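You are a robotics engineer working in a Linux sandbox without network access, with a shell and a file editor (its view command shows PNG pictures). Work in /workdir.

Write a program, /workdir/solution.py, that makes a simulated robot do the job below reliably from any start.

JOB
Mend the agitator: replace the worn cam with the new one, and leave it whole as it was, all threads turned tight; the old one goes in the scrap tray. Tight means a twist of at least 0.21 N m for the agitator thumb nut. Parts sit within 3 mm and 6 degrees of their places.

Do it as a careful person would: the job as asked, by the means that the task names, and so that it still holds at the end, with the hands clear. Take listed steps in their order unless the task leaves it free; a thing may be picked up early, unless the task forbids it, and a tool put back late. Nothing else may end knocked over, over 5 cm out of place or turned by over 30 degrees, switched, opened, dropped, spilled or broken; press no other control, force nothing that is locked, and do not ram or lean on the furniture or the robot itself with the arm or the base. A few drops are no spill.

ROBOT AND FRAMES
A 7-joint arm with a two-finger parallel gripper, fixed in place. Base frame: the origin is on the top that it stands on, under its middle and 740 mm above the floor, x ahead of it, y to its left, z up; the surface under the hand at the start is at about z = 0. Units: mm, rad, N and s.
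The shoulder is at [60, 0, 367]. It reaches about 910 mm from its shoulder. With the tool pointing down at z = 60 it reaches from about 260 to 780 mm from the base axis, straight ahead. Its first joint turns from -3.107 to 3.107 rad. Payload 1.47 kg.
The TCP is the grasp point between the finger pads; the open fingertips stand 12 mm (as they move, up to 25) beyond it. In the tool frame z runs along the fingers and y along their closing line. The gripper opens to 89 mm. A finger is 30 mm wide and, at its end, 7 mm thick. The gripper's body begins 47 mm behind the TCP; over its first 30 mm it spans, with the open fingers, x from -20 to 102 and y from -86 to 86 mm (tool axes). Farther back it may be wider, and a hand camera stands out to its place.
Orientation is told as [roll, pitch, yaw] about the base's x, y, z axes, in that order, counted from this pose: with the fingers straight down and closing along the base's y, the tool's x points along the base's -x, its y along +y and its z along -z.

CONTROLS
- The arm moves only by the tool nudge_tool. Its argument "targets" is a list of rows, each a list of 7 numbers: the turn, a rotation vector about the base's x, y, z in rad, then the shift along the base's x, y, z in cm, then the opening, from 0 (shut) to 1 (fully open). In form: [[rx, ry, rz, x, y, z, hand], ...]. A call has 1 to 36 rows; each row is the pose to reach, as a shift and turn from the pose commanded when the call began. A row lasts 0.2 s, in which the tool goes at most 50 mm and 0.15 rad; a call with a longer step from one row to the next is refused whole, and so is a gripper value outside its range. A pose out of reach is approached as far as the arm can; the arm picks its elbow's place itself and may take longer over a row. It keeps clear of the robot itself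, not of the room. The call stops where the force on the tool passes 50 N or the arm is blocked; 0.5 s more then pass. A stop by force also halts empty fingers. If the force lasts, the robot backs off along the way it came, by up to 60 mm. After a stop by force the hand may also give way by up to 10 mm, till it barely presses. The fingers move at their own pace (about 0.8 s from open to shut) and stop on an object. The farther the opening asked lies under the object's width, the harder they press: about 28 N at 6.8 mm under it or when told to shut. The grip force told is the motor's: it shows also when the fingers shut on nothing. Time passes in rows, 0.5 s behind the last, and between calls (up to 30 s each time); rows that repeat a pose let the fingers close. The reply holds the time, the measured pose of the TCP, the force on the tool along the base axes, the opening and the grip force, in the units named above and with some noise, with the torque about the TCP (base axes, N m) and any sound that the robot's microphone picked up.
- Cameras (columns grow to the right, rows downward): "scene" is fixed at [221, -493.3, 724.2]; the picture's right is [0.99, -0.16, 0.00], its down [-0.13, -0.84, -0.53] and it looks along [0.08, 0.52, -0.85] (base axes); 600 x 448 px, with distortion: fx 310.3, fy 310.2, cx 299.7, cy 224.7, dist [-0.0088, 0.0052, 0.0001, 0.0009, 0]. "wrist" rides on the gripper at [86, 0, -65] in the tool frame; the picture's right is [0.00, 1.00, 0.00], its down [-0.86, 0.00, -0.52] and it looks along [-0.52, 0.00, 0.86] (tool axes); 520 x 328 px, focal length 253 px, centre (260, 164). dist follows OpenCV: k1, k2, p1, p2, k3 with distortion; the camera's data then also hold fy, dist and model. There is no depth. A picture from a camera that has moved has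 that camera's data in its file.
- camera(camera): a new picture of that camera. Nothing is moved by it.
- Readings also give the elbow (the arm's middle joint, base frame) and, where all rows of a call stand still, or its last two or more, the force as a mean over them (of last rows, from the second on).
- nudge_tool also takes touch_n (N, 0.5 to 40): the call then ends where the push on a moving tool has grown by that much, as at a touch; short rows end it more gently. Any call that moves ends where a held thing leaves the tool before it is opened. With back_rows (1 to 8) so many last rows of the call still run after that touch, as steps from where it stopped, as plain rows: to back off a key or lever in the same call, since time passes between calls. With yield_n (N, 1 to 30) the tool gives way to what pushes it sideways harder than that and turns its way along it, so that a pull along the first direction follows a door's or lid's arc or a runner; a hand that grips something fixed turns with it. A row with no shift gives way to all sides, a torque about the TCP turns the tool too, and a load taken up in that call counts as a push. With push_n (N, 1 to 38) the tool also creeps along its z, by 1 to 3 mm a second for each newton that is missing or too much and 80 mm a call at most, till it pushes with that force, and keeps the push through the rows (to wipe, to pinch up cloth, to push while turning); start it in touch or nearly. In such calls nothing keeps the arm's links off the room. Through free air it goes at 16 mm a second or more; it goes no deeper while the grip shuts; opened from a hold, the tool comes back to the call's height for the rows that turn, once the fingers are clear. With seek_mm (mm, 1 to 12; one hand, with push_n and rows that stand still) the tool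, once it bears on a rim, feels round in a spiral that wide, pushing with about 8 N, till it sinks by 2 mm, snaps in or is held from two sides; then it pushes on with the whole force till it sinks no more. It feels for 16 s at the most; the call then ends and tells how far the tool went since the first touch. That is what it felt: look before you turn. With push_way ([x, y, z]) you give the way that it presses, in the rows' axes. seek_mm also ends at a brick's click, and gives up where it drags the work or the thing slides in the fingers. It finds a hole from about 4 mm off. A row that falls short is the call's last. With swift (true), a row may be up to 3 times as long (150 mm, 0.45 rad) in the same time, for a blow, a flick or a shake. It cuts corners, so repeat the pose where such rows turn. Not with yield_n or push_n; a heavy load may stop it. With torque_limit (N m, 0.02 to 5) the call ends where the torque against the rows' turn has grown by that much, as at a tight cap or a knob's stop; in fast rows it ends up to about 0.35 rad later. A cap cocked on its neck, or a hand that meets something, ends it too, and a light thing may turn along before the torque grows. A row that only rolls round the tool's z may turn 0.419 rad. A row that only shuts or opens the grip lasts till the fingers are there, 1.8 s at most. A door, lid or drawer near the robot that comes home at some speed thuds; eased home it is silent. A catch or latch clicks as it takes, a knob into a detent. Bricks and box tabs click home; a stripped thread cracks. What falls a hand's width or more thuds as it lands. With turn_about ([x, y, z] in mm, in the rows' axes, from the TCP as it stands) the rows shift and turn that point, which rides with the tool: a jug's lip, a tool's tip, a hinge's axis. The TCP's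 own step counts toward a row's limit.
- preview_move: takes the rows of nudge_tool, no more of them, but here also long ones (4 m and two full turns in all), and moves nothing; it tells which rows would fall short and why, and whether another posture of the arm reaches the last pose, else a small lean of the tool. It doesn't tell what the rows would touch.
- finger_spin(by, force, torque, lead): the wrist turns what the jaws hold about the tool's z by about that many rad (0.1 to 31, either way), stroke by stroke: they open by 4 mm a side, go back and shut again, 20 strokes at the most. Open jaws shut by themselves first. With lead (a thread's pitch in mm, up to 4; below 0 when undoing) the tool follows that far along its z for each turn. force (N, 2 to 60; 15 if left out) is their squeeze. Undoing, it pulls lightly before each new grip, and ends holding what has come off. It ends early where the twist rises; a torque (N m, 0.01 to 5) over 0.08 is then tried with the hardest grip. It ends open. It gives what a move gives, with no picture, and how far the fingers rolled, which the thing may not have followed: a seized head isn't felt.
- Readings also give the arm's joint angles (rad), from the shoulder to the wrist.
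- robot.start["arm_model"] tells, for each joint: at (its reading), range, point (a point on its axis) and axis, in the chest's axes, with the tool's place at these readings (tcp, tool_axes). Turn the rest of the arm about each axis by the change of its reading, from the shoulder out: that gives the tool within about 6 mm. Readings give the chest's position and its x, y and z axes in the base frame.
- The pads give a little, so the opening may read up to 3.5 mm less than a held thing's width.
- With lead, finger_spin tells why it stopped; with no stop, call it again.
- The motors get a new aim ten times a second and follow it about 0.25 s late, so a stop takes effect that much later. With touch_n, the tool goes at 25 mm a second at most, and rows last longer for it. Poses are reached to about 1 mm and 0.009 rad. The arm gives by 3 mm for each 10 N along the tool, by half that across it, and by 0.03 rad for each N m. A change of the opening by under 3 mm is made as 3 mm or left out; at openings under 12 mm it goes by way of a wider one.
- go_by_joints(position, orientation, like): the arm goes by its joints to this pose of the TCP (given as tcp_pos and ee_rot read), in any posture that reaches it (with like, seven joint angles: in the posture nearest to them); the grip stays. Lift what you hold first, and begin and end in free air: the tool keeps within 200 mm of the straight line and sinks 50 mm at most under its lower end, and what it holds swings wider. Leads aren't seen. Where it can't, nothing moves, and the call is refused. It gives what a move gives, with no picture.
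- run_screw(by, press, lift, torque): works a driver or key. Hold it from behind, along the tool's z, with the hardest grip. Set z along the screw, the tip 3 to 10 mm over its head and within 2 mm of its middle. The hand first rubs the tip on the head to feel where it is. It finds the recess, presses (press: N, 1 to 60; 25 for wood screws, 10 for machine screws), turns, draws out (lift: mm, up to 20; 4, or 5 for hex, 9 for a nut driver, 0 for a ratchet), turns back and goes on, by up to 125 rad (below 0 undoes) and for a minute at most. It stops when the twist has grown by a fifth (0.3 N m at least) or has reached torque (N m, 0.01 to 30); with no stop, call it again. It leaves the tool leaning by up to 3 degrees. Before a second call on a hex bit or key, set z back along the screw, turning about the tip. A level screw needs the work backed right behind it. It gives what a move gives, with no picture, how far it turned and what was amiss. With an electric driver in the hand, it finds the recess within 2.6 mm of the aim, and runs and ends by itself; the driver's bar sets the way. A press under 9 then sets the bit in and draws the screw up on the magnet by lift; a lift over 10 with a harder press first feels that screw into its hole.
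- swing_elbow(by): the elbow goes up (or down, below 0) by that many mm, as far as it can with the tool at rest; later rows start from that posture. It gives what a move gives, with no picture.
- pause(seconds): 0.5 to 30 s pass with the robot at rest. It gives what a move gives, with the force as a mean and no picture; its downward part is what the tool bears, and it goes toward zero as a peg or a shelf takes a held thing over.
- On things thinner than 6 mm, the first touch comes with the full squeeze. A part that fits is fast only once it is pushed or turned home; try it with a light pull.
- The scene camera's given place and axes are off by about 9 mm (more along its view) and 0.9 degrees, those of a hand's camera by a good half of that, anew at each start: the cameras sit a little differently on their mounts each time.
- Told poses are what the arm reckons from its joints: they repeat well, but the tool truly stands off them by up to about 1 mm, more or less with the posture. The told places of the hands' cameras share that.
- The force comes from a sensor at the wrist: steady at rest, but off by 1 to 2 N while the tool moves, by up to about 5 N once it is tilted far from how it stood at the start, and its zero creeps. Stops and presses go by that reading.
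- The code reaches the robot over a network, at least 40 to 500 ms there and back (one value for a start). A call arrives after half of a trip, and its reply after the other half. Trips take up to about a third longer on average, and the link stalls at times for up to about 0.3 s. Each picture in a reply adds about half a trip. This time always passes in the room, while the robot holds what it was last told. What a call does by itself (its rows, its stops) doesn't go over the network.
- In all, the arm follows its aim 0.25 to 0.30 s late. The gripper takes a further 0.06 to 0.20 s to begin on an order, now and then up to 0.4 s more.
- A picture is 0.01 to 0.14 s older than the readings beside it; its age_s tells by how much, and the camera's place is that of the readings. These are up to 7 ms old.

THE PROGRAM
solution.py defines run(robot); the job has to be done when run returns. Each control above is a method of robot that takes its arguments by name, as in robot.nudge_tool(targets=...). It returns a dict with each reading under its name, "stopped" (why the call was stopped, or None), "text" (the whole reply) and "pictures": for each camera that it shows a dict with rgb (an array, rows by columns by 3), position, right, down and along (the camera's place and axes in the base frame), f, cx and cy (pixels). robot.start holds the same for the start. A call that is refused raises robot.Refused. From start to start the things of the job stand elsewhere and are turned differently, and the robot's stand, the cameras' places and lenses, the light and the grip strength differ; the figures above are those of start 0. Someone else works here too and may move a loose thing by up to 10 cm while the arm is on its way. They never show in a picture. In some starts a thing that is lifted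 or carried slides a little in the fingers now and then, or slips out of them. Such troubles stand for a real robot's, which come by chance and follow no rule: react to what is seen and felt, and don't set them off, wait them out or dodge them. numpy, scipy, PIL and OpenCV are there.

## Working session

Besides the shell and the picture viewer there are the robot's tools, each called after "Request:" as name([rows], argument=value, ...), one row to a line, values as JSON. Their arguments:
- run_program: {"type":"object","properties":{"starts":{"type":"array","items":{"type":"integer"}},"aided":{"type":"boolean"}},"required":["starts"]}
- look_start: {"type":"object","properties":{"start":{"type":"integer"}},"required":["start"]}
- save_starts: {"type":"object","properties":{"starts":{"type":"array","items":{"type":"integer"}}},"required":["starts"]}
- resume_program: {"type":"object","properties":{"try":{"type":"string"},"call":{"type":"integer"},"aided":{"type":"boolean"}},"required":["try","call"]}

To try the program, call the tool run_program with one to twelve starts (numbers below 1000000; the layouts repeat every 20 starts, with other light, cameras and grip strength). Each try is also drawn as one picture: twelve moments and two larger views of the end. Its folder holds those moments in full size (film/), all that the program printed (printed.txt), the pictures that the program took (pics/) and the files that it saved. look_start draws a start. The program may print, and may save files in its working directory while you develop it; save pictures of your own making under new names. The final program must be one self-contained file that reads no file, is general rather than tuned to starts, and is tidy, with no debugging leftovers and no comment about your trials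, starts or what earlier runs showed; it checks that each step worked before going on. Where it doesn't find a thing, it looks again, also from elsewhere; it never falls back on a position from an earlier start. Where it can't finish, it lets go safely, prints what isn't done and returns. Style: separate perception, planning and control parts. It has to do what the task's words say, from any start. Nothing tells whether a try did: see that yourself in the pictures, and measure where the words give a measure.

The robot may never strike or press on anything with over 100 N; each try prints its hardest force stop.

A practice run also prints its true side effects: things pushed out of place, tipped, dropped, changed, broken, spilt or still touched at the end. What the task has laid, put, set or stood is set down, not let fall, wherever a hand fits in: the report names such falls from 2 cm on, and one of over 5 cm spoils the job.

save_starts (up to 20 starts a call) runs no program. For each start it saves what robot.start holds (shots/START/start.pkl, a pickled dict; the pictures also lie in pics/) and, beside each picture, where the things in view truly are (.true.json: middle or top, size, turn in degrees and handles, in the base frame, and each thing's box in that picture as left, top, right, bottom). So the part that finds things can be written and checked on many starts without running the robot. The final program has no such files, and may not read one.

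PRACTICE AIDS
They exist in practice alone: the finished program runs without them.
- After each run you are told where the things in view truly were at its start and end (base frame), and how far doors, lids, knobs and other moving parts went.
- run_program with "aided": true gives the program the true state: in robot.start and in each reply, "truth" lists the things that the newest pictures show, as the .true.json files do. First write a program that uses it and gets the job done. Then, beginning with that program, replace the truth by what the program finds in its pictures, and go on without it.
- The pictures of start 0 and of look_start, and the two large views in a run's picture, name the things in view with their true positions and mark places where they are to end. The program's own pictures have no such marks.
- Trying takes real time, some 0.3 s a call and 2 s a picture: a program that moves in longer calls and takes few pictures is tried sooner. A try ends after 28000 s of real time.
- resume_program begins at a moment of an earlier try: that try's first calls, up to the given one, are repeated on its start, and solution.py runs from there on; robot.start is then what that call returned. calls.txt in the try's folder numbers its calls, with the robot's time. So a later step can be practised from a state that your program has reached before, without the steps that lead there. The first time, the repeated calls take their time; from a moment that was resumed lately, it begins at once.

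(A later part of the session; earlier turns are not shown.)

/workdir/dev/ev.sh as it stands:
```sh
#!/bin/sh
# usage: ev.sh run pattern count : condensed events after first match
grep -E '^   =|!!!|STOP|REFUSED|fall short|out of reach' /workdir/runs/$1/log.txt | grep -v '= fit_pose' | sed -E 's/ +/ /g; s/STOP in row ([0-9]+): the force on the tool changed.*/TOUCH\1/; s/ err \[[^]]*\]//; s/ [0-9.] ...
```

```bash
cd /workdir && sed -i 's/| grep -v .= fit_pose. |/| grep -v -E "= fit_pose|o89\\)|likely_pl" |/; s/s\/ q7/s\/>_gsend\/\/; s\/ q7/' dev/ev.sh && grep -m1 -B3 '!!!' runs/025_start39/log.txt | cut -c1-200; dev/ev.sh 025_start39 '= tighten' 90 175
```

```text
#34 t61.0 remove>lift_off>draw_up>rise>move>_gsend p[218.4, -260.1, 297.4] y2.123 F[0.2, 0.2, -0.9] Mz0.0 w58.0/28.4 q3 -0.445 q7 0.237  heard: pop
#35 PREVIEW remove>park>set_down>approach>can_reach every row is in reach
#36 t63.5 remove>park>set_down>approach>travel>move>_gsend p[318.1, -253.1, 298.3] y2.332 F[-0.1, 0.1, 0.1] Mz0.0 w46.0/0.1 q3 -0.393 q7 0.173 STOP in row 3: the held thing left the tool; the commande
!!! TROUBLE Trouble a part slipped out of the fingers remove>park>set_down>approach>travel>move>_gsend>take_reply
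 = tighten True 
 = find_standing thumb nut [ 217.6 -260.16 206. ] ax[0. 0. 1.] | TRUE [218.0, -260.0, 206.0] y57.0 t0 sc0.91
 = find_anyhow softener cup (0.797, [ 310.55 -219.19 58.86] ax[0.18 0.2 0.96]) | TRUE [310.0, -218.0, 60.0] y-60.0 t164 
#577 PREVIEW snap_cup>slide_on>fetch>pick_up>approach>can_reach would fall short: row 7, 8 (row 7: joint 2, 7 at its end (1 is at the shoulder); short by 1.0 mm and 1.169 rad;
#578 PREVIEW snap_cup>slide_on>fetch>pick_up>approach>can_reach would fall short: row 7, 8, 9 (row 7: joint 2, 7 at its end (1 is at the shoulder); short by 2.0 mm and 0.803 r
#579 PREVIEW snap_cup>slide_on>fetch>pick_up>approach>can_reach would fall short: row 7, 8 (row 7: joint 2, 7 at its end (1 is at the shoulder); short by 2.0 mm and 1.204 rad;
#580 PREVIEW snap_cup>slide_on>fetch>pick_up>approach>can_reach would fall short: row 7, 8, 9 (row 7: joint 2, 7 at its end (1 is at the shoulder); short by 1.0 mm and 1.134 r
#581 PREVIEW snap_cup>slide_on>fetch>pick_up>approach>can_reach would fall short: row 7, 8, 9 (row 7: joint 2, 7 at its end (1 is at the shoulder); short by 1.0 mm and 1.169 r
 = approach Plan(c1.9 [ 318.7 -210.38 81.51] yaw0.82 lean0.70 o84) 
 = approach Plan(c2.4 [ 408.47 -241.95 66.95] yaw2.53 lean0.43 o69) 
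 = find_in_hand softener cup [ 412.95 -244.59 81.05] ax[-0. -0. 1.] | TRUE [414.0, -245.0, 83.0] y37.0 t179 
#596 t1122.0 snap_cup>slide_on>fetch>park>set_down>lower p[409.1, -241.8, 61.8] y2.534 F[0.8, 0.4, 0.2] Mz-0.04 w56.4/28.0 q3 -0.026 TOUCH11
 = find_standing softener cup [ 413.48 -245.15 38. ] ax[0. 0. 1.] sc0.79
 = find_standing softener cup [ 413.67 -245.33 38. ] ax[0. 0. 1.] sc0.94
 = approach Plan(c0.0 [ 413.67 -245.33 106.26] yaw2.54 lean0.00 o20) 
 = feel_cup_floor False 
 = approach Plan(c23.9 [ 410.26 -235.54 46.23] yaw1.91 lean0.90 o84) 
 = approach Plan(c25.4 [ 220.66 -462.56 46.26] yaw1.91 lean-0.60 o69) 
#627 t1177.5 snap_cup>slide_on>fetch>park>set_down>lower p[220.2, -462.9, 41.8] y1.899 F[0.3, 0.5, 0.4] Mz0.04 w56.9/26.8 q3 -0.435 TOUCH9
 = find_anyhow softener cup (0.804, [ 220.13 -455.03 29.67] ax[ 0.31 -0.95 0. ]) | TRUE [220.0, -455.0, 29.0] y18.0 t90 
 = approach Plan(c19.4 [ 216.1 -442.67 42.88] yaw1.89 lean0.00 o84) 
!!! TROUBLE Trouble a part slipped out of the fingers snap_cup>slide_on>fetch>pick_up>draw_up>rise>move>take_reply
 = approach Plan(c24.0 [ 213.8 -442.81 45.82] yaw1.91 lean0.00 o62) 
#657 t1230.6 clear_hand>park>set_down>lower p[213.9, -443.3, 61.2] y1.906 F[0.3, 0.0, 0.2] Mz0.0 w50.4/16.4 q3 -0.536 TOUCH8
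 = approach Plan(c24.0 [ 402.35 -237.7 45.8 ] yaw2.53 lean0.00 o62) 
#665 t1242.5 clear_hand>park>set_down>lower p[403.3, -238.2, 61.4] y2.533 F[0.5, 0.4, 0.2] Mz0.01 w50.4/16.1 q3 -0.365 TOUCH7
 = approach Plan(c24.0 [ 145.58 -437.33 45.83] yaw1.76 lean0.00 o62) 
#673 t1256.7 clear_hand>park>set_down>lower p[146.2, -438.3, 61.4] y1.768 F[0.0, 0.6, 0.2] Mz0.0 w50.4/16.1 q3 -0.572 TOUCH7
#676 t1260.5 clear_hand>park>set_down>approach>travel>move p[145.9, -437.5, 138.0] y1.767 F[0.5, 0.3, -0.1] Mz0.0 w46.0/0.5 q3 -0.792 STOP in row 1: the held thing left the to
!!! TROUBLE Trouble the arm was stopped stopped in row 1: the held thing left the tool; the commanded pose is now the measured one clear_hand>park>set_down>approach>travel>mov
 = find_anyhow softener cup (0.644, [ 154.1 -490.86 29.72] ax[-0.19 0.98 -0.02]) | TRUE [154.0, -490.0, 29.0] y11.0 t90 
 = find_anyhow softener cup (0.822, [ 153.81 -490.39 29.43] ax[ 0.19 -0.98 -0. ]) | TRUE [154.0, -490.0, 29.0] y11.0 t90 
 = find_anyhow softener cup (0.814, [ 153.96 -490.31 29.55] ax[ 0.19 -0.98 -0. ]) | TRUE [154.0, -490.0, 29.0] y11.0 t90 
 = approach Plan(c8.1 [ 146.47 -468.47 37.78] yaw2.08 lean0.90 o84) 
 = approach Plan(c3.4 [ 220.3 -461.53 67.25] yaw1.91 lean-0.60 o70) 
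#732 t1356.2 snap_cup>slide_on>fetch>park>set_down>lower p[220.3, -461.6, 68.0] y1.908 F[0.0, 0.3, 1.2] Mz0.02 w55.9/27.3 q3 -0.497 TOUCH1
 = find_standing softener cup [ 217.37 -454.29 38. ] ax[0. 0. 1.] | TRUE [218.0, -454.0, 38.0] y5.0 t0 sc0.78
 = find_standing softener cup [ 217.56 -454.47 38. ] ax[0. 0. 1.] | TRUE [218.0, -454.0, 38.0] y5.0 t0 sc0.97
 = approach Plan(c0.0 [ 217.56 -454.47 106.26] yaw1.90 lean0.00 o20) 
#746 t1378.3 slide_on>fetch>pick_up>locate>check_cup_way_up>feel_cup_floor>lower p[217.8, -454.6, 69.8] y1.906 F[0.4, 0.0, 0.6] Mz-0.01 w0.0/22.0 q3 -0.471 TOUCH27
 = feel_cup_floor True 
 = approach Plan(c-2.6 [ 217.56 -454.47 64.23] yaw1.91 lean0.00 o84) 
 = find_standing softener cup [ 217.7 -454.9 38. ] ax[0. 0. 1.] | TRUE [218.0, -454.0, 38.0] y5.0 t0 sc0.90
 = find_standing softener cup [ 217.86 -454.4 37.77] ax[0. 0. 1.] | TRUE [218.0, -454.0, 38.0] y4.0 t0 sc0.69
!!! GYM DROP softener cup [218.1, -299.3, 299.4]
!!! TROUBLE Trouble a part slipped out of the fingers snap_cup>slide_on>hold_over_shaft>travel>move>take_reply
 = find_anyhow softener cup (0.764, [ 202.4 -694.8 29.69] ax[ 0.22 0.97 -0.02]) | TRUE [205.0, -694.0, 29.0] y169.0 t90 
 = find_anyhow softener cup (0.737, [ 204.14 -694.43 29.05] ax[-0.2 -0.98 -0.01]) | TRUE [205.0, -694.0, 29.0] y169.0 t90 
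 = find_anyhow softener cup (0.743, [ 204.07 -694.23 28.78] ax[-0.2 -0.98 -0.01]) | TRUE [205.0, -694.0, 29.0] y169.0 t90 
 = approach Plan(c1.8 [ 208.76 -671.33 37.11] yaw1.37 lean0.90 o84) 
#809 t1479.7 slide_on>fetch>park>set_down>approach>travel>move p[208.1, -670.8, 167.7] y1.373 F[0.5, -0.2, -0.1] Mz-0.06 w46.0/0.1 q3 -0.801 STOP in row 3: the held thing left
!!! TROUBLE Trouble a part slipped out of the fingers fetch>park>set_down>approach>travel>move>take_reply
 = find_anyhow softener cup (0.697, [ 211.4 -633.25 29.13] ax[-0.17 -0.99 0.01]) | TRUE [211.0, -633.0, 29.0] y170.0 t90 
 = find_anyhow softener cup (0.780, [ 210.89 -633.02 28.97] ax[ 0.18 0.98 -0. ]) | TRUE [211.0, -633.0, 29.0] y170.0 t90 
 = find_anyhow softener cup (0.809, [ 211.09 -632.95 28.98] ax[-0.18 -0.98 0. ]) | TRUE [211.0, -633.0, 29.0] y170.0 t90 
 = approach Plan(c19.5 [ 208.81 -645.75 42.23] yaw1.39 lean0.00 o84) 
 = approach Plan(c24.0 [ 222.28 -467.23 46.28] yaw1.91 lean0.00 o69) 
#867 t1580.9 snap_cup>slide_on>fetch>park>set_down>lower p[222.0, -467.9, 42.3] y1.904 F[0.6, 0.1, 0.4] Mz0.0 w57.1/27.8 q3 -0.079 TOUCH9
 = find_anyhow softener cup (0.831, [ 219.58 -455.09 29.09] ax[ 0.32 -0.95 0. ]) | TRUE [220.0, -455.0, 29.0] y-161.0 t90 
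 = approach Plan(c1.4 [ 226.2 -474.46 40.06] yaw1.90 lean-0.60 o84) 
 = approach Plan(c3.9 [ 210.43 -449.83 64.37] yaw2.53 lean0.90 o68) 
#897 t1637.7 snap_cup>slide_on>fetch>park>set_down>lower p[211.0, -450.9, 61.0] y2.524 F[0.7, 0.4, 0.5] Mz-0.09 w55.9/26.6 q3 -0.063 TOUCH9
 = find_standing softener cup [ 215.89 -452.09 38. ] ax[0. 0. 1.] sc0.81
 = find_standing softener cup [ 215.34 -452.64 38. ] ax[0. 0. 1.] sc0.89
 = approach Plan(c0.0 [ 215.34 -452.64 106.26] yaw1.90 lean0.00 o20) 
 = feel_cup_floor False 
 = approach Plan(c23.4 [ 217.75 -459.72 48.92] yaw1.90 lean-0.60 o84) 
 = approach Plan(c25.9 [ 409.74 -235.54 44.5 ] yaw1.91 lean0.90 o69) 
#928 t1692.5 snap_cup>slide_on>fetch>park>set_down>lower p[409.7, -235.7, 40.5] y1.906 F[0.5, 0.2, 0.8] Mz-0.04 w57.1/27.9 q3 0.065 TOUCH10
 = find_anyhow softener cup (0.795, [ 408.83 -246.86 29.02] ax[-0.31 0.95 -0.01]) | TRUE [409.0, -246.0, 29.0] y-161.0 t90 
 = approach Plan(c23.9 [ 218.13 -455.26 42.01] yaw1.91 lean0.00 o87) 
 = find_in_hand softener cup None | TRUE [219.0, -456.0, 72.0] y109.0 t90 
#963 t1754.2 snap_cup>slide_on>fetch>park>set_down>lower p[218.4, -455.9, 38.2] y1.901 F[0.4, 0.1, 0.6] Mz-0.01 w74.8/27.7 q3 -0.138 TOUCH9
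 = find_anyhow softener cup (0.778, [ 220.74 -462.69 29.34] ax[-0.95 -0.32 0. ]) | TRUE [221.0, -463.0, 29.0] y109.0 t90 
#979 PREVIEW snap_cup>slide_on>fetch>pick_up>approach>can_reach would fall short: row 7, 8, 9 (row 7: joint 7 at its end (1 is at the shoulder); short by 1.0 mm and 1.326 rad;
 = approach Plan(c2.2 [ 198.62 -470.21 37.63] yaw-2.81 lean0.90 o84) 
 = approach Plan(c3.3 [ 220.35 -461.66 67.45] yaw1.91 lean-0.60 o70) 
#994 t1811.8 snap_cup>slide_on>fetch>park>set_down>lower p[219.9, -461.9, 63.6] y1.901 F[0.1, 0.6, 0.9] Mz0.02 w57.6/27.4 q3 -0.368 TOUCH10
 = find_standing softener cup [ 217.67 -457.15 38. ] ax[0. 0. 1.] | TRUE [218.0, -457.0, 38.0] y-34.0 t0 sc0.76
 = find_standing softener cup [ 217.85 -457.33 38. ] ax[0. 0. 1.] | TRUE [218.0, -457.0, 38.0] y-34.0 t0 sc0.97
 = approach Plan(c0.0 [ 217.85 -457.33 106.26] yaw1.90 lean0.00 o20) 
#1012 t1838.0 slide_on>fetch>pick_up>locate>check_cup_way_up>feel_cup_floor>lower p[218.2, -456.4, 70.0] y1.899 F[0.5, 0.0, 0.6] Mz0.0 w0.0/22.6 q3 -0.351 TOUCH26
 = feel_cup_floor True 
 = approach Plan(c-2.6 [ 217.85 -457.33 64.23] yaw1.90 lean0.00 o84) 
 = find_standing softener cup [ 217.99 -457.48 38. ] ax[0. 0. 1.] | TRUE [218.0, -457.0, 38.0] y-34.0 t0 sc0.88
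 = find_standing softener cup [ 217.16 -457.34 37.62] ax[0. 0. 1.] | TRUE [217.0, -457.0, 38.0] y-34.0 t0 sc0.72
 = find_in_hand softener cup [ 218.26 -260.56 274.63] ax[0.01 0. 1. ] | TRUE [218.0, -261.0, 275.0] y-21.0 t1 
#1031 t1872.8 snap_cup>slide_on>lower p[218.1, -260.9, 241.2] y2.124 F[0.5, 0.2, 0.6] Mz0.0 w57.6/28.0 q3 -0.393 TOUCH8
 = find_standing softener cup [ 217.79 -260.72 214. ] ax[0. 0. 1.] | TRUE [218.0, -261.0, 215.0] y-21.0 t0 sc0.93
 = approach Plan(c0.0 [ 218.09 -260.16 282.26] yaw2.12 lean0.00 o20) 
#1041 t1889.7 snap_cup>feel_cup_floor>lower p[218.6, -260.9, 247.2] y2.122 F[0.6, 0.2, 1.1] Mz0.0 w0.0/22.5 q3 -0.387 TOUCH26
```

```bash
cd /workdir && ls && wc -l src/*.py && cat dev/build.sh && cat src/a_head.py src/a2_parts.py
```

```text
__pycache__
dev
pics
runs
shots
solution.py
src
src_v1
start0
  108 src/a2_parts.py
  103 src/a_head.py
  118 src/b_picture.py
  307 src/c_find.py
  321 src/d_plan.py
  174 src/e_arm.py
  619 src/f_job.py
 1750 total
#!/bin/sh
cd /workdir; cat src/a_head.py src/a2_parts.py src/[b-z]*.py > dev/sol.py
if [ "$1" = final ]; then cp dev/sol.py solution.py; else cat dev/sol.py dev/harness.py $1 > solution.py; fi
python3 -m py_compile solution.py
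"""Mend the agitator: swap its worn cam for the new one and put it together again.

Lengths are in mm, angles in rad, places in the robot's base frame unless said otherwise.
"""
from contextlib import suppress
from dataclasses import dataclass, field, replace
from functools import cache, cached_property

import cv2
import numpy as np
from scipy import ndimage
from scipy.optimize import least_squares
from scipy.spatial.transform import Rotation

# ======================================================================================
# Geometry
# ======================================================================================

UP = np.array([0.0, 0.0, 1.0])
TOOL_DOWN = np.diag([-1.0, 1.0, -1.0])
SHOULDER = np.array([60.0, 0.0, 367.0])
FULL_OPENING = 89.0


class Trouble(Exception):
    """A step did not work."""


def turn(vector):
    return Rotation.from_rotvec(vector).as_matrix()


def turn_vector(matrix):
    return Rotation.from_matrix(matrix).as_rotvec()


def unit(vectors):
    return vectors / np.maximum(np.linalg.norm(vectors, axis=-1, keepdims=True), 1e-12)


def turn_between(a, b):
    """The shortest turn that takes the unit vector a to b, or to each of an array of them."""
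    normal = np.cross(a, b) + [1e-10, 0.0, 0.0]
    return turn(unit(normal) * np.arctan2(np.linalg.norm(normal, axis=-1), b @ a)[..., None])


def wrap(angle, period=2 * np.pi):
    return (angle + period / 2) % period - period / 2


def heading(angle):
    return np.array([np.cos(angle), np.sin(angle), 0.0])


def at_height(point, z):
    return np.array([point[0], point[1], z], float)


def gap(a, b):
    """The level distance between two points."""
    return float(np.hypot(a[0] - b[0], a[1] - b[1]))


def direction(vector):
    return np.arctan2(vector[1], vector[0])


def bearing(point):
    """The direction of a point from the shoulder."""
    return direction(point - SHOULDER)


def spread_out(points, costs, distance, count):
    """Up to count of the cheapest points that lie a distance apart, as (cost, point)."""
    costs, chosen = np.array(costs, float), []
    while len(chosen) < count and np.isfinite(costs).any():
        best = np.argmin(costs)
        chosen.append((costs[best], points[best]))
        costs[np.linalg.norm((points - points[best])[:, :2], axis=1) < distance] = np.inf
    return chosen


def tool_axes(yaw, lean=0.0):
    """The tool pointing down, leaning about its closing line; above 0 the camera rises."""
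    return turn(yaw * UP) @ turn([0.0, lean, 0.0]) @ TOOL_DOWN


def yaw_and_swing(axes):
    """Split tool axes into a yaw and the turn vector that then leans the tool."""
    swing = turn_between(UP, -axes[:, 2])
    return direction(-axes[:, 0] @ swing), turn_vector(swing)


def easy_yaw(point):
    """The yaw at which the wrist joint is in the middle of its range."""
    return bearing(point) + np.pi


def tip_reach(opening):
    """How far the fingertips stand beyond the TCP; the fingers swing on 55 mm links."""
    return np.sqrt(55.0 ** 2 - (opening / 2 - 9.0) ** 2) - 30.0


# ======================================================================================
# The things of the job
# ======================================================================================

@dataclass(frozen=True)
class Part:
    """A round part of the agitator."""
    name: str
    colour: str
    height: float
    radius: float        # of its top
    foot_radius: float
    hole: float          # radius of its bore
    band: float          # how far down from the top its wall has its colour
    width: float         # what the jaws read on it
    depth: float         # how far the fingertips go down its side
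    seat: float          # height of its foot on the agitator

    @property
    def flat(self):
        """Whether it is a disc that is the same on both faces."""
        return self.height < self.radius


CUP = Part("softener cup", "blue", 76.0, 29.0, 29.0, 25.8, 76.0, 58.0, 33.0, 176.0)
NUT = Part("thumb nut", "steel", 14.0, 15.45, 15.45, 3.95, 14.0, 30.5, 12.0, 199.0)
SEAL = Part("seal", "black", 9.0, 18.2, 18.2, 4.1, 9.0, 35.5, 7.5, 190.0)
WORN_CAM = Part("worn cam", "ochre", 34.0, 21.4, 19.4, 8.25, 12.0, 42.0, 12.0, 156.0)
NEW_CAM = Part("new cam", "green", 34.0, 21.4, 19.4, 8.25, 12.0, 42.0, 12.0, 156.0)

BOARD_HALF, BOARD_TOP = 115.0, 16.0
SKIRT_RADIUS, SKIRT_EDGE = 100.0, 20.0
AUGER_RADIUS, AUGER_FOOT, AUGER_TOP = 48.0, 86.0, 176.0
STUD_TOP = 206.5
PITCH = 1.25
CUP_DEPTH = 30.0              # from its rim to its floor; from its foot it is deeper
KNURL = np.pi / 5             # the grip on a knurled rim repeats after this turn
TRAY_HALF, TRAY_FLOOR, TRAY_RIM = np.array([80.0, 60.0]), 4.0, 30.0


@dataclass
class Pose:
    """Where a part is: its middle, and its axis from foot to top."""
    middle: np.ndarray
    axis: np.ndarray = field(default_factory=UP.copy)

    @property
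    def tilt(self):
        return float(np.arccos(np.clip(self.axis[2], -1, 1)))

    @property
    def upright(self):
        return self.tilt < 0.1

    def into(self, position, axes):
        return Pose((self.middle - position) @ axes, self.axis @ axes)

    def out_of(self, position, axes):
        return Pose(position + axes @ self.middle, axes @ self.axis)


def standing(part, place, floor):
    return Pose(at_height(place, floor + part.height / 2))


@dataclass
class Plate:
    """Where the agitator's board or the tray stands."""
    middle: np.ndarray
    yaw: float

    def local(self, points):
        return (np.asarray(points)[..., :2] - self.middle[:2]) @ turn(self.yaw * UP)[:2, :2]

    def covers(self, points, half):
        return np.all(np.abs(self.local(points)) <= half, axis=-1)


def ring(radius, z=0.0, count=48):
    """Points on a level circle about the z axis."""
    angles = np.arange(count) * 2 * np.pi / count
    return np.column_stack([radius * np.cos(angles), radius * np.sin(angles), np.full(count, z)])


def outline(part, pose):
    """Points on the rims of a part's top and foot."""
    rims = np.vstack([ring(part.radius, part.height / 2, 24), ring(part.foot_radius, -part.height / 2, 24)])
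    return pose.middle + rims @ turn_between(UP, pose.axis).T


def lowest(part, pose):
    return outline(part, pose)[:, 2].min()


def box(xs, ys, zs, step):
    """Points that fill a box."""
    sides = [np.linspace(a, b, int(np.ceil(abs(b - a) / step)) + 1) for a, b in (xs, ys, zs)]
    return np.stack(np.meshgrid(*sides), -1).reshape(-1, 3)


def finger_boxes(opening):
    """The fingers and their knuckles, in the tool frame."""
    half = opening / 2
    return [shape for side in (-1, 1) for shape in (
        box((-15, 15), (side * half, side * (half + 11)), (-20, tip_reach(opening)), 8),
        box((-18, 18), (side * half, side * (half + 42)), (-75, -18), 12))]
```

```bash
cd /workdir && cat src/d_plan.py
```

```text
# ======================================================================================
# Planning
# ======================================================================================

CELL = 5.0
TALL = 270.0                  # taken for whatever is neither bare table nor a known thing
SILL_FOOT, SILL_DEPTH = 200.0, 50.0   # from this height on, things may stand out this far from a wall
STAND_TOP = 100.0             # of the robot's own stand
TOUCHING = 100.0              # the cost from which the hand may touch something
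PUT_MARGIN = 4.0              # a part's setting down is planned this far over its spot
LEANS = np.arange(-6, 10) / 10
CAMERA_IN_TOOL = np.array([87.0, 0.0, -65.0])
CLEAR_SIGHT = unit(np.array([-0.33, 0.0, 1.0]))   # a ray of the hand camera that passes the fingers
HAND_BODY = np.vstack([box((-45, 45), (-55, 55), (-380, -77), 28),
                       box((-22, 60), (-55, 55), (-77, -47), 25),
                       box((-80, -45), (-25, 25), (-140, -85), 20),
                       box((60, 104), (-22, 22), (-95, -47), 12)])


@dataclass
class Plan:
    """A pose of the tool, the opening that the fingers need there, and from how far over it they come."""
    cost: float
    position: np.ndarray
    axes: np.ndarray
    opening: float
    rise: float = 0.0

    @property
    def over(self):
        return self.position + self.rise * UP


@cache
def hand_points(opening):
    """Points that fill the hand, in the tool frame."""
    return np.vstack(finger_boxes(opening) + [HAND_BODY])


def in_reach(position, axes):
    """Whether the arm reaches a tool pose without being stretched or folded up."""
    flange = position - 247.0 * axes[:, 2] - SHOULDER
    wrist = flange - 76.0 * unit(flange - (flange @ axes[:, 2]) * axes[:, 2])
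    return np.linalg.norm(wrist) < 640.0 and min(np.hypot(*flange[:2]), gap(position, SHOULDER) + 80) > 245.0


def within_reach(position, axes):
    """The nearest position, toward or away from the robot, that is in reach."""
    away = heading(bearing(position)) * (5.0 if gap(position, SHOULDER) < 450 else -5.0)
    tries = (position + k * away for k in range(120))
    return next((point for point in tries if in_reach(point, axes)), position)


def yaws_at(place, phase=None, period=KNURL, play=2.2):
    """The yaws in step with phase that turn the wrist by play at most from its middle, the easiest first."""
    easy = easy_yaw(place)
    first = 0.0 if phase is None else wrap(phase - easy, period)
    rolls = [first + k * period for k in range(-12, 13) if abs(first + k * period) <= play]
    return [easy + roll for roll in sorted(rolls or [first], key=abs)]


def by_its_ends(pose, axes):
    return abs(pose.axis @ axes[:, 1]) > 0.9


def grip_width(part, pose, axes):
    return part.height if by_its_ends(pose, axes) else part.width


def grasp_position(part, pose, axes):
    """The TCP at which the pads hold a part near its top and the fingertips keep off what it rests on."""
    pad = min(part.depth / 2, 8.0)
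    middle = pose.middle
    if pose.tilt < 2.0 and not by_its_ends(pose, axes):
        middle = middle + (part.height / 2 - part.depth + pad) * pose.axis
    floor = max(lowest(part, pose), AUGER_TOP if middle[2] > AUGER_TOP else 0.0) + 1.5
    corner = middle[2] - 15.0 * abs(axes[2, 0]) - pad * abs(axes[2, 2])
    return middle + UP * max(0.0, floor - corner) - axes[:, 2] * (tip_reach(grip_width(part, pose, axes)) - pad)


def grasp_plan(part, pose, axes, spare):
    position = grasp_position(part, pose, axes)
    return Plan(0.0, position, axes, min(grip_width(part, pose, axes) + spare, FULL_OPENING),
                outline(part, pose)[:, 2].max() + 38.0 - position[2])


def gripped(pose, position, axes):
    """A part's pose in the tool frame once the jaws have centred and squared it."""
    grip = pose.into(position, axes)
    kept = np.array([0.0, 1.0, 0.0] if by_its_ends(pose, axes) else [1.0, 0.0, 1.0])
    return Pose(grip.middle * [1, 0, 1], unit(grip.axis * kept))


def upright_lean(grip):
    """The lean of the tool at which a held part stands upright."""
    return np.arctan2(grip.axis[0], -grip.axis[2])


def resting_tilt(part, tilt):
    """The tilt into which a part settles when it is let go: on its foot, its side or its top."""
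    topple = np.arctan2(part.foot_radius, part.height / 2)
    return 0.0 if tilt < topple else np.pi if tilt > np.pi - topple else np.pi / 2


def settled(part, pose, floor):
    """How a part comes to rest that is let go in a pose."""
    tilt = resting_tilt(part, pose.tilt) % (np.pi if part.flat else np.inf)
    axis = np.cos(tilt) * UP + np.sin(tilt) * heading(direction(pose.axis))
    return Pose(pose.middle + UP * (floor - lowest(part, Pose(pose.middle, axis))), axis)


def release_cost(part, grip, lean):
    """How bad it is to let a part go at a lean of the tool: on its foot is best, then on its side."""
    tilt = np.arccos(np.clip(grip.axis[0] * np.sin(lean) - grip.axis[2] * np.cos(lean), -1, 1))
    rest = resting_tilt(part, tilt)
    unsure = resting_tilt(part, tilt - 0.25) != resting_tilt(part, tilt + 0.25)
    wrong = 0.0 if part.flat and rest == np.pi else rest * (0.5 if part is WORN_CAM else 14.0)
    return wrong + 12.0 * abs(tilt - rest) + 30.0 * unsure + abs(lean)


class Bench:
    """What is known of the table and the things on it."""

    def __init__(self, board):
        self.board = board
        self.tray = None
        self.poses = {}
        self.corner = board.middle[:2] - 750.0
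        steps = np.arange(301) * CELL
        x, y = np.meshgrid(self.corner[0] + steps, self.corner[1] + steps, indexing="ij")
        self.cells = np.stack([x, y, np.zeros_like(x)], -1)
        self.stand = (np.abs(x) < 140) & (y > -133) & (y < 219)
        self.table = np.ones(x.shape, bool)
        self.walls = np.array([[-np.inf, -np.inf], [np.inf, np.inf]])

    def set_table(self, bare):
        """The table is what was seen bare, with the low things that stood on it then.

        A wall is taken to stand at each of its edges but the long one on the robot's side.
        """
        table = bare | self.board.covers(self.cells, BOARD_HALF + 25)
        table |= ndimage.binary_dilation(self.stand, iterations=12) & (self.cells[..., 0] > 0)
        if self.tray:
            table |= self.tray.covers(self.cells, TRAY_HALF + 25)
        labels, _ = ndimage.label(~table)
        self.table = table | (np.bincount(labels.ravel())[labels] * CELL ** 2 < 100.0 ** 2)
        self.walls = np.percentile(self.board.local(self.cells[bare]), [0.7, 99.3], axis=0)
        across = np.argmin(self.walls[1] - self.walls[0])
        self.walls[int(self.board.local(SHOULDER)[across] > 0), across] *= np.inf

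    def distances(self, place):
        return np.linalg.norm(self.cells[..., :2] - place[:2], axis=-1)

    def lookup(self, grid, points):
        index = np.clip(np.round((points[..., :2] - self.corner) / CELL).astype(int), 0, len(grid) - 1)
        return grid[index[..., 0], index[..., 1]]

    def on_shaft(self, part):
        middle = self.poses[part].middle
        return gap(middle, self.board.middle) < AUGER_RADIUS + part.radius and middle[2] > AUGER_FOOT

    def in_tray(self, part):
        pose = self.poses[part]
        return self.tray.covers(outline(part, pose), TRAY_HALF + 2).all() and lowest(part, pose) < TRAY_FLOOR + 6

    def ground(self):
        """The height of what a loose part would lie on, for each cell."""
        radius = self.distances(self.board.middle)
        on_fin = np.abs(np.diff(np.abs(self.board.local(self.cells))))[..., 0] < CELL
        heights = np.where(self.board.covers(self.cells, BOARD_HALF), BOARD_TOP, STAND_TOP * self.stand)
        skirt = np.interp(radius, [AUGER_RADIUS, SKIRT_RADIUS], [36.0, SKIRT_EDGE], AUGER_TOP, 0.0)
        fins = np.interp(radius, [AUGER_RADIUS, SKIRT_RADIUS], [68.0, 34.0], 0.0, 0.0) * on_fin
        heights = np.maximum.reduce([heights, skirt, fins])
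        if self.tray:
            heights[self.tray.covers(self.cells, TRAY_HALF + 2)] = TRAY_RIM + PUT_MARGIN
            heights[self.tray.covers(self.cells, TRAY_HALF - 4)] = TRAY_FLOOR
        return heights

    def heights(self, without=None):
        """The height of what stands on each cell."""
        heights = np.where(self.table | self.stand, self.ground(), TALL)
        heights[self.distances(SHOULDER) < 85] = SHOULDER[2]
        for part, pose in self.poses.items():
            if part is not without:
                rims = outline(part, pose)
                near = self.distances(pose.middle) < max(gap(point, pose.middle) for point in rims) + 2
                heights[near] = np.maximum(heights[near], rims[:, 2].max())
        return heights

    def surface(self):
        """Points on the table and on the known things."""
        return (self.cells + self.heights()[..., None] * UP)[self.table & ~self.stand]

    def crowding(self, without):
        """A function that tells how near the hand comes to things at a position of a plan; 0 is roomy."""
        heights = self.heights(without)
        grown = [(ndimage.maximum_filter(heights, cells), weight)
                 for cells, weight in ((1, TOUCHING), (3, TOUCHING), (7, 3.0), (13, 1.0))]

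        def cost(plan, position):
            points = position + hand_points(plan.opening) @ plan.axes.T
            local = self.board.local(points)
            to_wall = np.minimum(local - self.walls[0], self.walls[1] - local).min(axis=1)
            if np.any(to_wall < 10.0 + SILL_DEPTH * (points[:, 2] > SILL_FOOT)):
                return np.inf
            depths = [(np.maximum(self.lookup(grid, points) - points[:, 2], 0), weight) for grid, weight in grown]
            return sum(weight * (1 + np.sqrt(depth.mean())) for depth, weight in depths if depth.any())
        return cost

    def ranked(self, plans, without, most=TOUCHING):
        """The plans that are in reach and not too crowded, with their crowding added; the best first."""
        crowding = self.crowding(without)
        plans = [(plan, crowding(plan, plan.position)) for plan in plans
                 if in_reach(plan.position, plan.axes) and in_reach(plan.over + 10 * UP, plan.axes)]
        plans = [replace(plan, cost=plan.cost + cost) for plan, cost in plans
                 if cost < most and crowding(plan, plan.over) < TOUCHING]
        return sorted(plans, key=lambda plan: plan.cost)

    def way_is_free(self, start, plan, held):
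        """Whether the hand touches nothing on the straight way from start to over a plan's position."""
        crowding = self.crowding(held)
        return all(crowding(plan, point) < TOUCHING for point in np.linspace(start, plan.over, 20))

    def waypoint(self, position, axes):
        """The nearest position in reach at which the hand can turn without meeting a wall."""
        local = self.board.local(position)
        inward = np.clip(local, self.walls[0] + 175.0, self.walls[1] - 175.0) - local
        return within_reach(position + turn(self.board.yaw * UP) @ at_height(inward, 0), axes)

    def travel_height(self, way, hand, held):
        """The TCP's height at which points of the hand pass over everything, along a way of tool poses."""
        heights = np.where(self.stand, STAND_TOP, np.maximum(self.heights(held), CUP.height))
        heights = ndimage.maximum_filter(np.maximum(heights, STUD_TOP * (self.distances(self.board.middle) < 10)), 11)
        return 20.0 + max((self.lookup(heights, position + hand @ axes.T) - hand @ axes[2]).max()
                          for position, axes in way)

    def stack_top(self, without):
        """The height of the stud, or of the parts on it."""
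        return max([STUD_TOP] + [pose.middle[2] + part.height / 2 for part, pose in self.poses.items()
                                 if part is not without and self.on_shaft(part)])

    def parking_spots(self, part, avoid=()):
        """Free places on the table for a part, as (cost, place), the best first."""
        heights = self.heights(part)
        room = ndimage.distance_transform_edt(heights == 0) * CELL
        headroom = ndimage.distance_transform_edt(heights < 70) * CELL
        reach = self.distances(SHOULDER)
        cost = (self.distances(self.board.middle) + 3 * np.maximum(0, 75 - room) + 2 * np.maximum(0, 150 - headroom)
                + np.maximum(0, np.abs(reach - 470) - 110)) / 100
        cost[(room < part.radius + 22) | (reach < 290) | (reach > 665)] = np.inf
        for place in avoid:
            cost[self.distances(place) < 70] = np.inf
        return spread_out(self.cells.reshape(-1, 3), cost.ravel(), 45.0, 12)

    def tray_spots(self):
        """Places in the tray, as (cost, place); its middle is best."""
        middle = at_height(self.tray.middle, TRAY_FLOOR)
        return [(np.linalg.norm(offset / [44, 26, 1]), middle + turn(self.tray.yaw * UP) @ offset)
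                for offset in box((-44, 44), (-26, 26), (0, 0), 15)]

    def lookouts(self, first):
        """Places from over which the table is searched, beginning with one of them."""
        around = [place for place in self.board.middle + ring(380.0, 0.0, 7) if self.lookup(self.table, place)]
        return [at_height(first, 0)] + sorted([self.board.middle] + around, key=lambda place: gap(place, first))

    def plan_views(self, place, distance, yaw, held):
        """Plans to see a place from about a distance, at about a yaw."""
        plans = []
        for other in yaws_at(place, yaw, KNURL / 2, 2.4):
            for lean in (0.0, -0.3, 0.3, 0.6, 0.9):
                axes = tool_axes(other, lean)
                for farther in (0.0, 50.0, 110.0, 190.0):
                    position = place - axes @ (CAMERA_IN_TOOL + (distance + farther) * CLEAR_SIGHT)
                    plans.append(Plan(abs(wrap(other - yaw)) + 3 * abs(lean) + farther / 70, position, axes, FULL_OPENING))
        return self.ranked(plans, held)

    def plan_puts(self, part, grip, width, spots):
        """Plans to set a held part down on one of the spots, as nearly on its foot as may be."""
        leans = np.r_[LEANS, np.clip(upright_lean(grip), LEANS[0], LEANS[-1])]
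        leans = sorted(leans, key=lambda lean: release_cost(part, grip, lean))[:6] + [0.0]
        plans = []
        for cost, place in spots:
            for yaw in yaws_at(place, period=KNURL / 2, play=2.0):
                for lean in leans:
                    axes = tool_axes(yaw, lean)
                    hanging = grip.out_of(np.zeros(3), axes)
                    effort = cost + release_cost(part, grip, lean) + 0.3 * abs(yaw - easy_yaw(place))
                    position = place - at_height(hanging.middle, lowest(part, hanging))
                    plans.append(Plan(effort, position + PUT_MARGIN * UP, axes, min(width + 12, FULL_OPENING), 40.0))
        return self.ranked(plans, part)

    def plan_grasps(self, part, phase=None, least_lean=LEANS[0]):
        """Plans to take a part: with the tool upright if it stands, else so that it can be stood up."""
        pose = self.poses[part]
        if abs(pose.axis[2]) > 0.99:
            yaws = yaws_at(pose.middle, phase)
        else:
            yaws = yaws_at(pose.middle, direction(pose.axis), KNURL / 2, 2.7)
        plans = []
        for yaw in yaws:
            for lean in LEANS[LEANS >= least_lean]:
                axes = tool_axes(yaw, lean)
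                grip = gripped(pose, grasp_position(part, pose, axes), axes)
                askew = np.arccos(min(grip.axis @ (pose.axis @ axes), 1.0))
                if askew > 0.45:
                    continue
                cost = (min(release_cost(part, grip, later) for later in LEANS[1:-1]) + 20 * askew + 2 * abs(lean)
                        + 8 * (pose.upright and lean != 0) + 0.3 * abs(yaw - easy_yaw(pose.middle)))
                plans += [replace(grasp_plan(part, pose, axes, spare), cost=cost - spare / 10) for spare in (26.0, 10.0)]
        return self.ranked(plans, part, 2.4 * TOUCHING)

    def lean_for_tray(self):
        """The least lean of the tool at which it reaches well into the tray."""
        pose = standing(WORN_CAM, self.tray.middle - 15 * heading(bearing(self.tray.middle)), TRAY_FLOOR)
        for lean in LEANS[LEANS >= 0]:
            axes = tool_axes(easy_yaw(pose.middle), lean)
            if gap(pose.middle, SHOULDER) < 500 or in_reach(grasp_position(WORN_CAM, pose, axes) + 55 * UP, axes):
                break
        return lean
```

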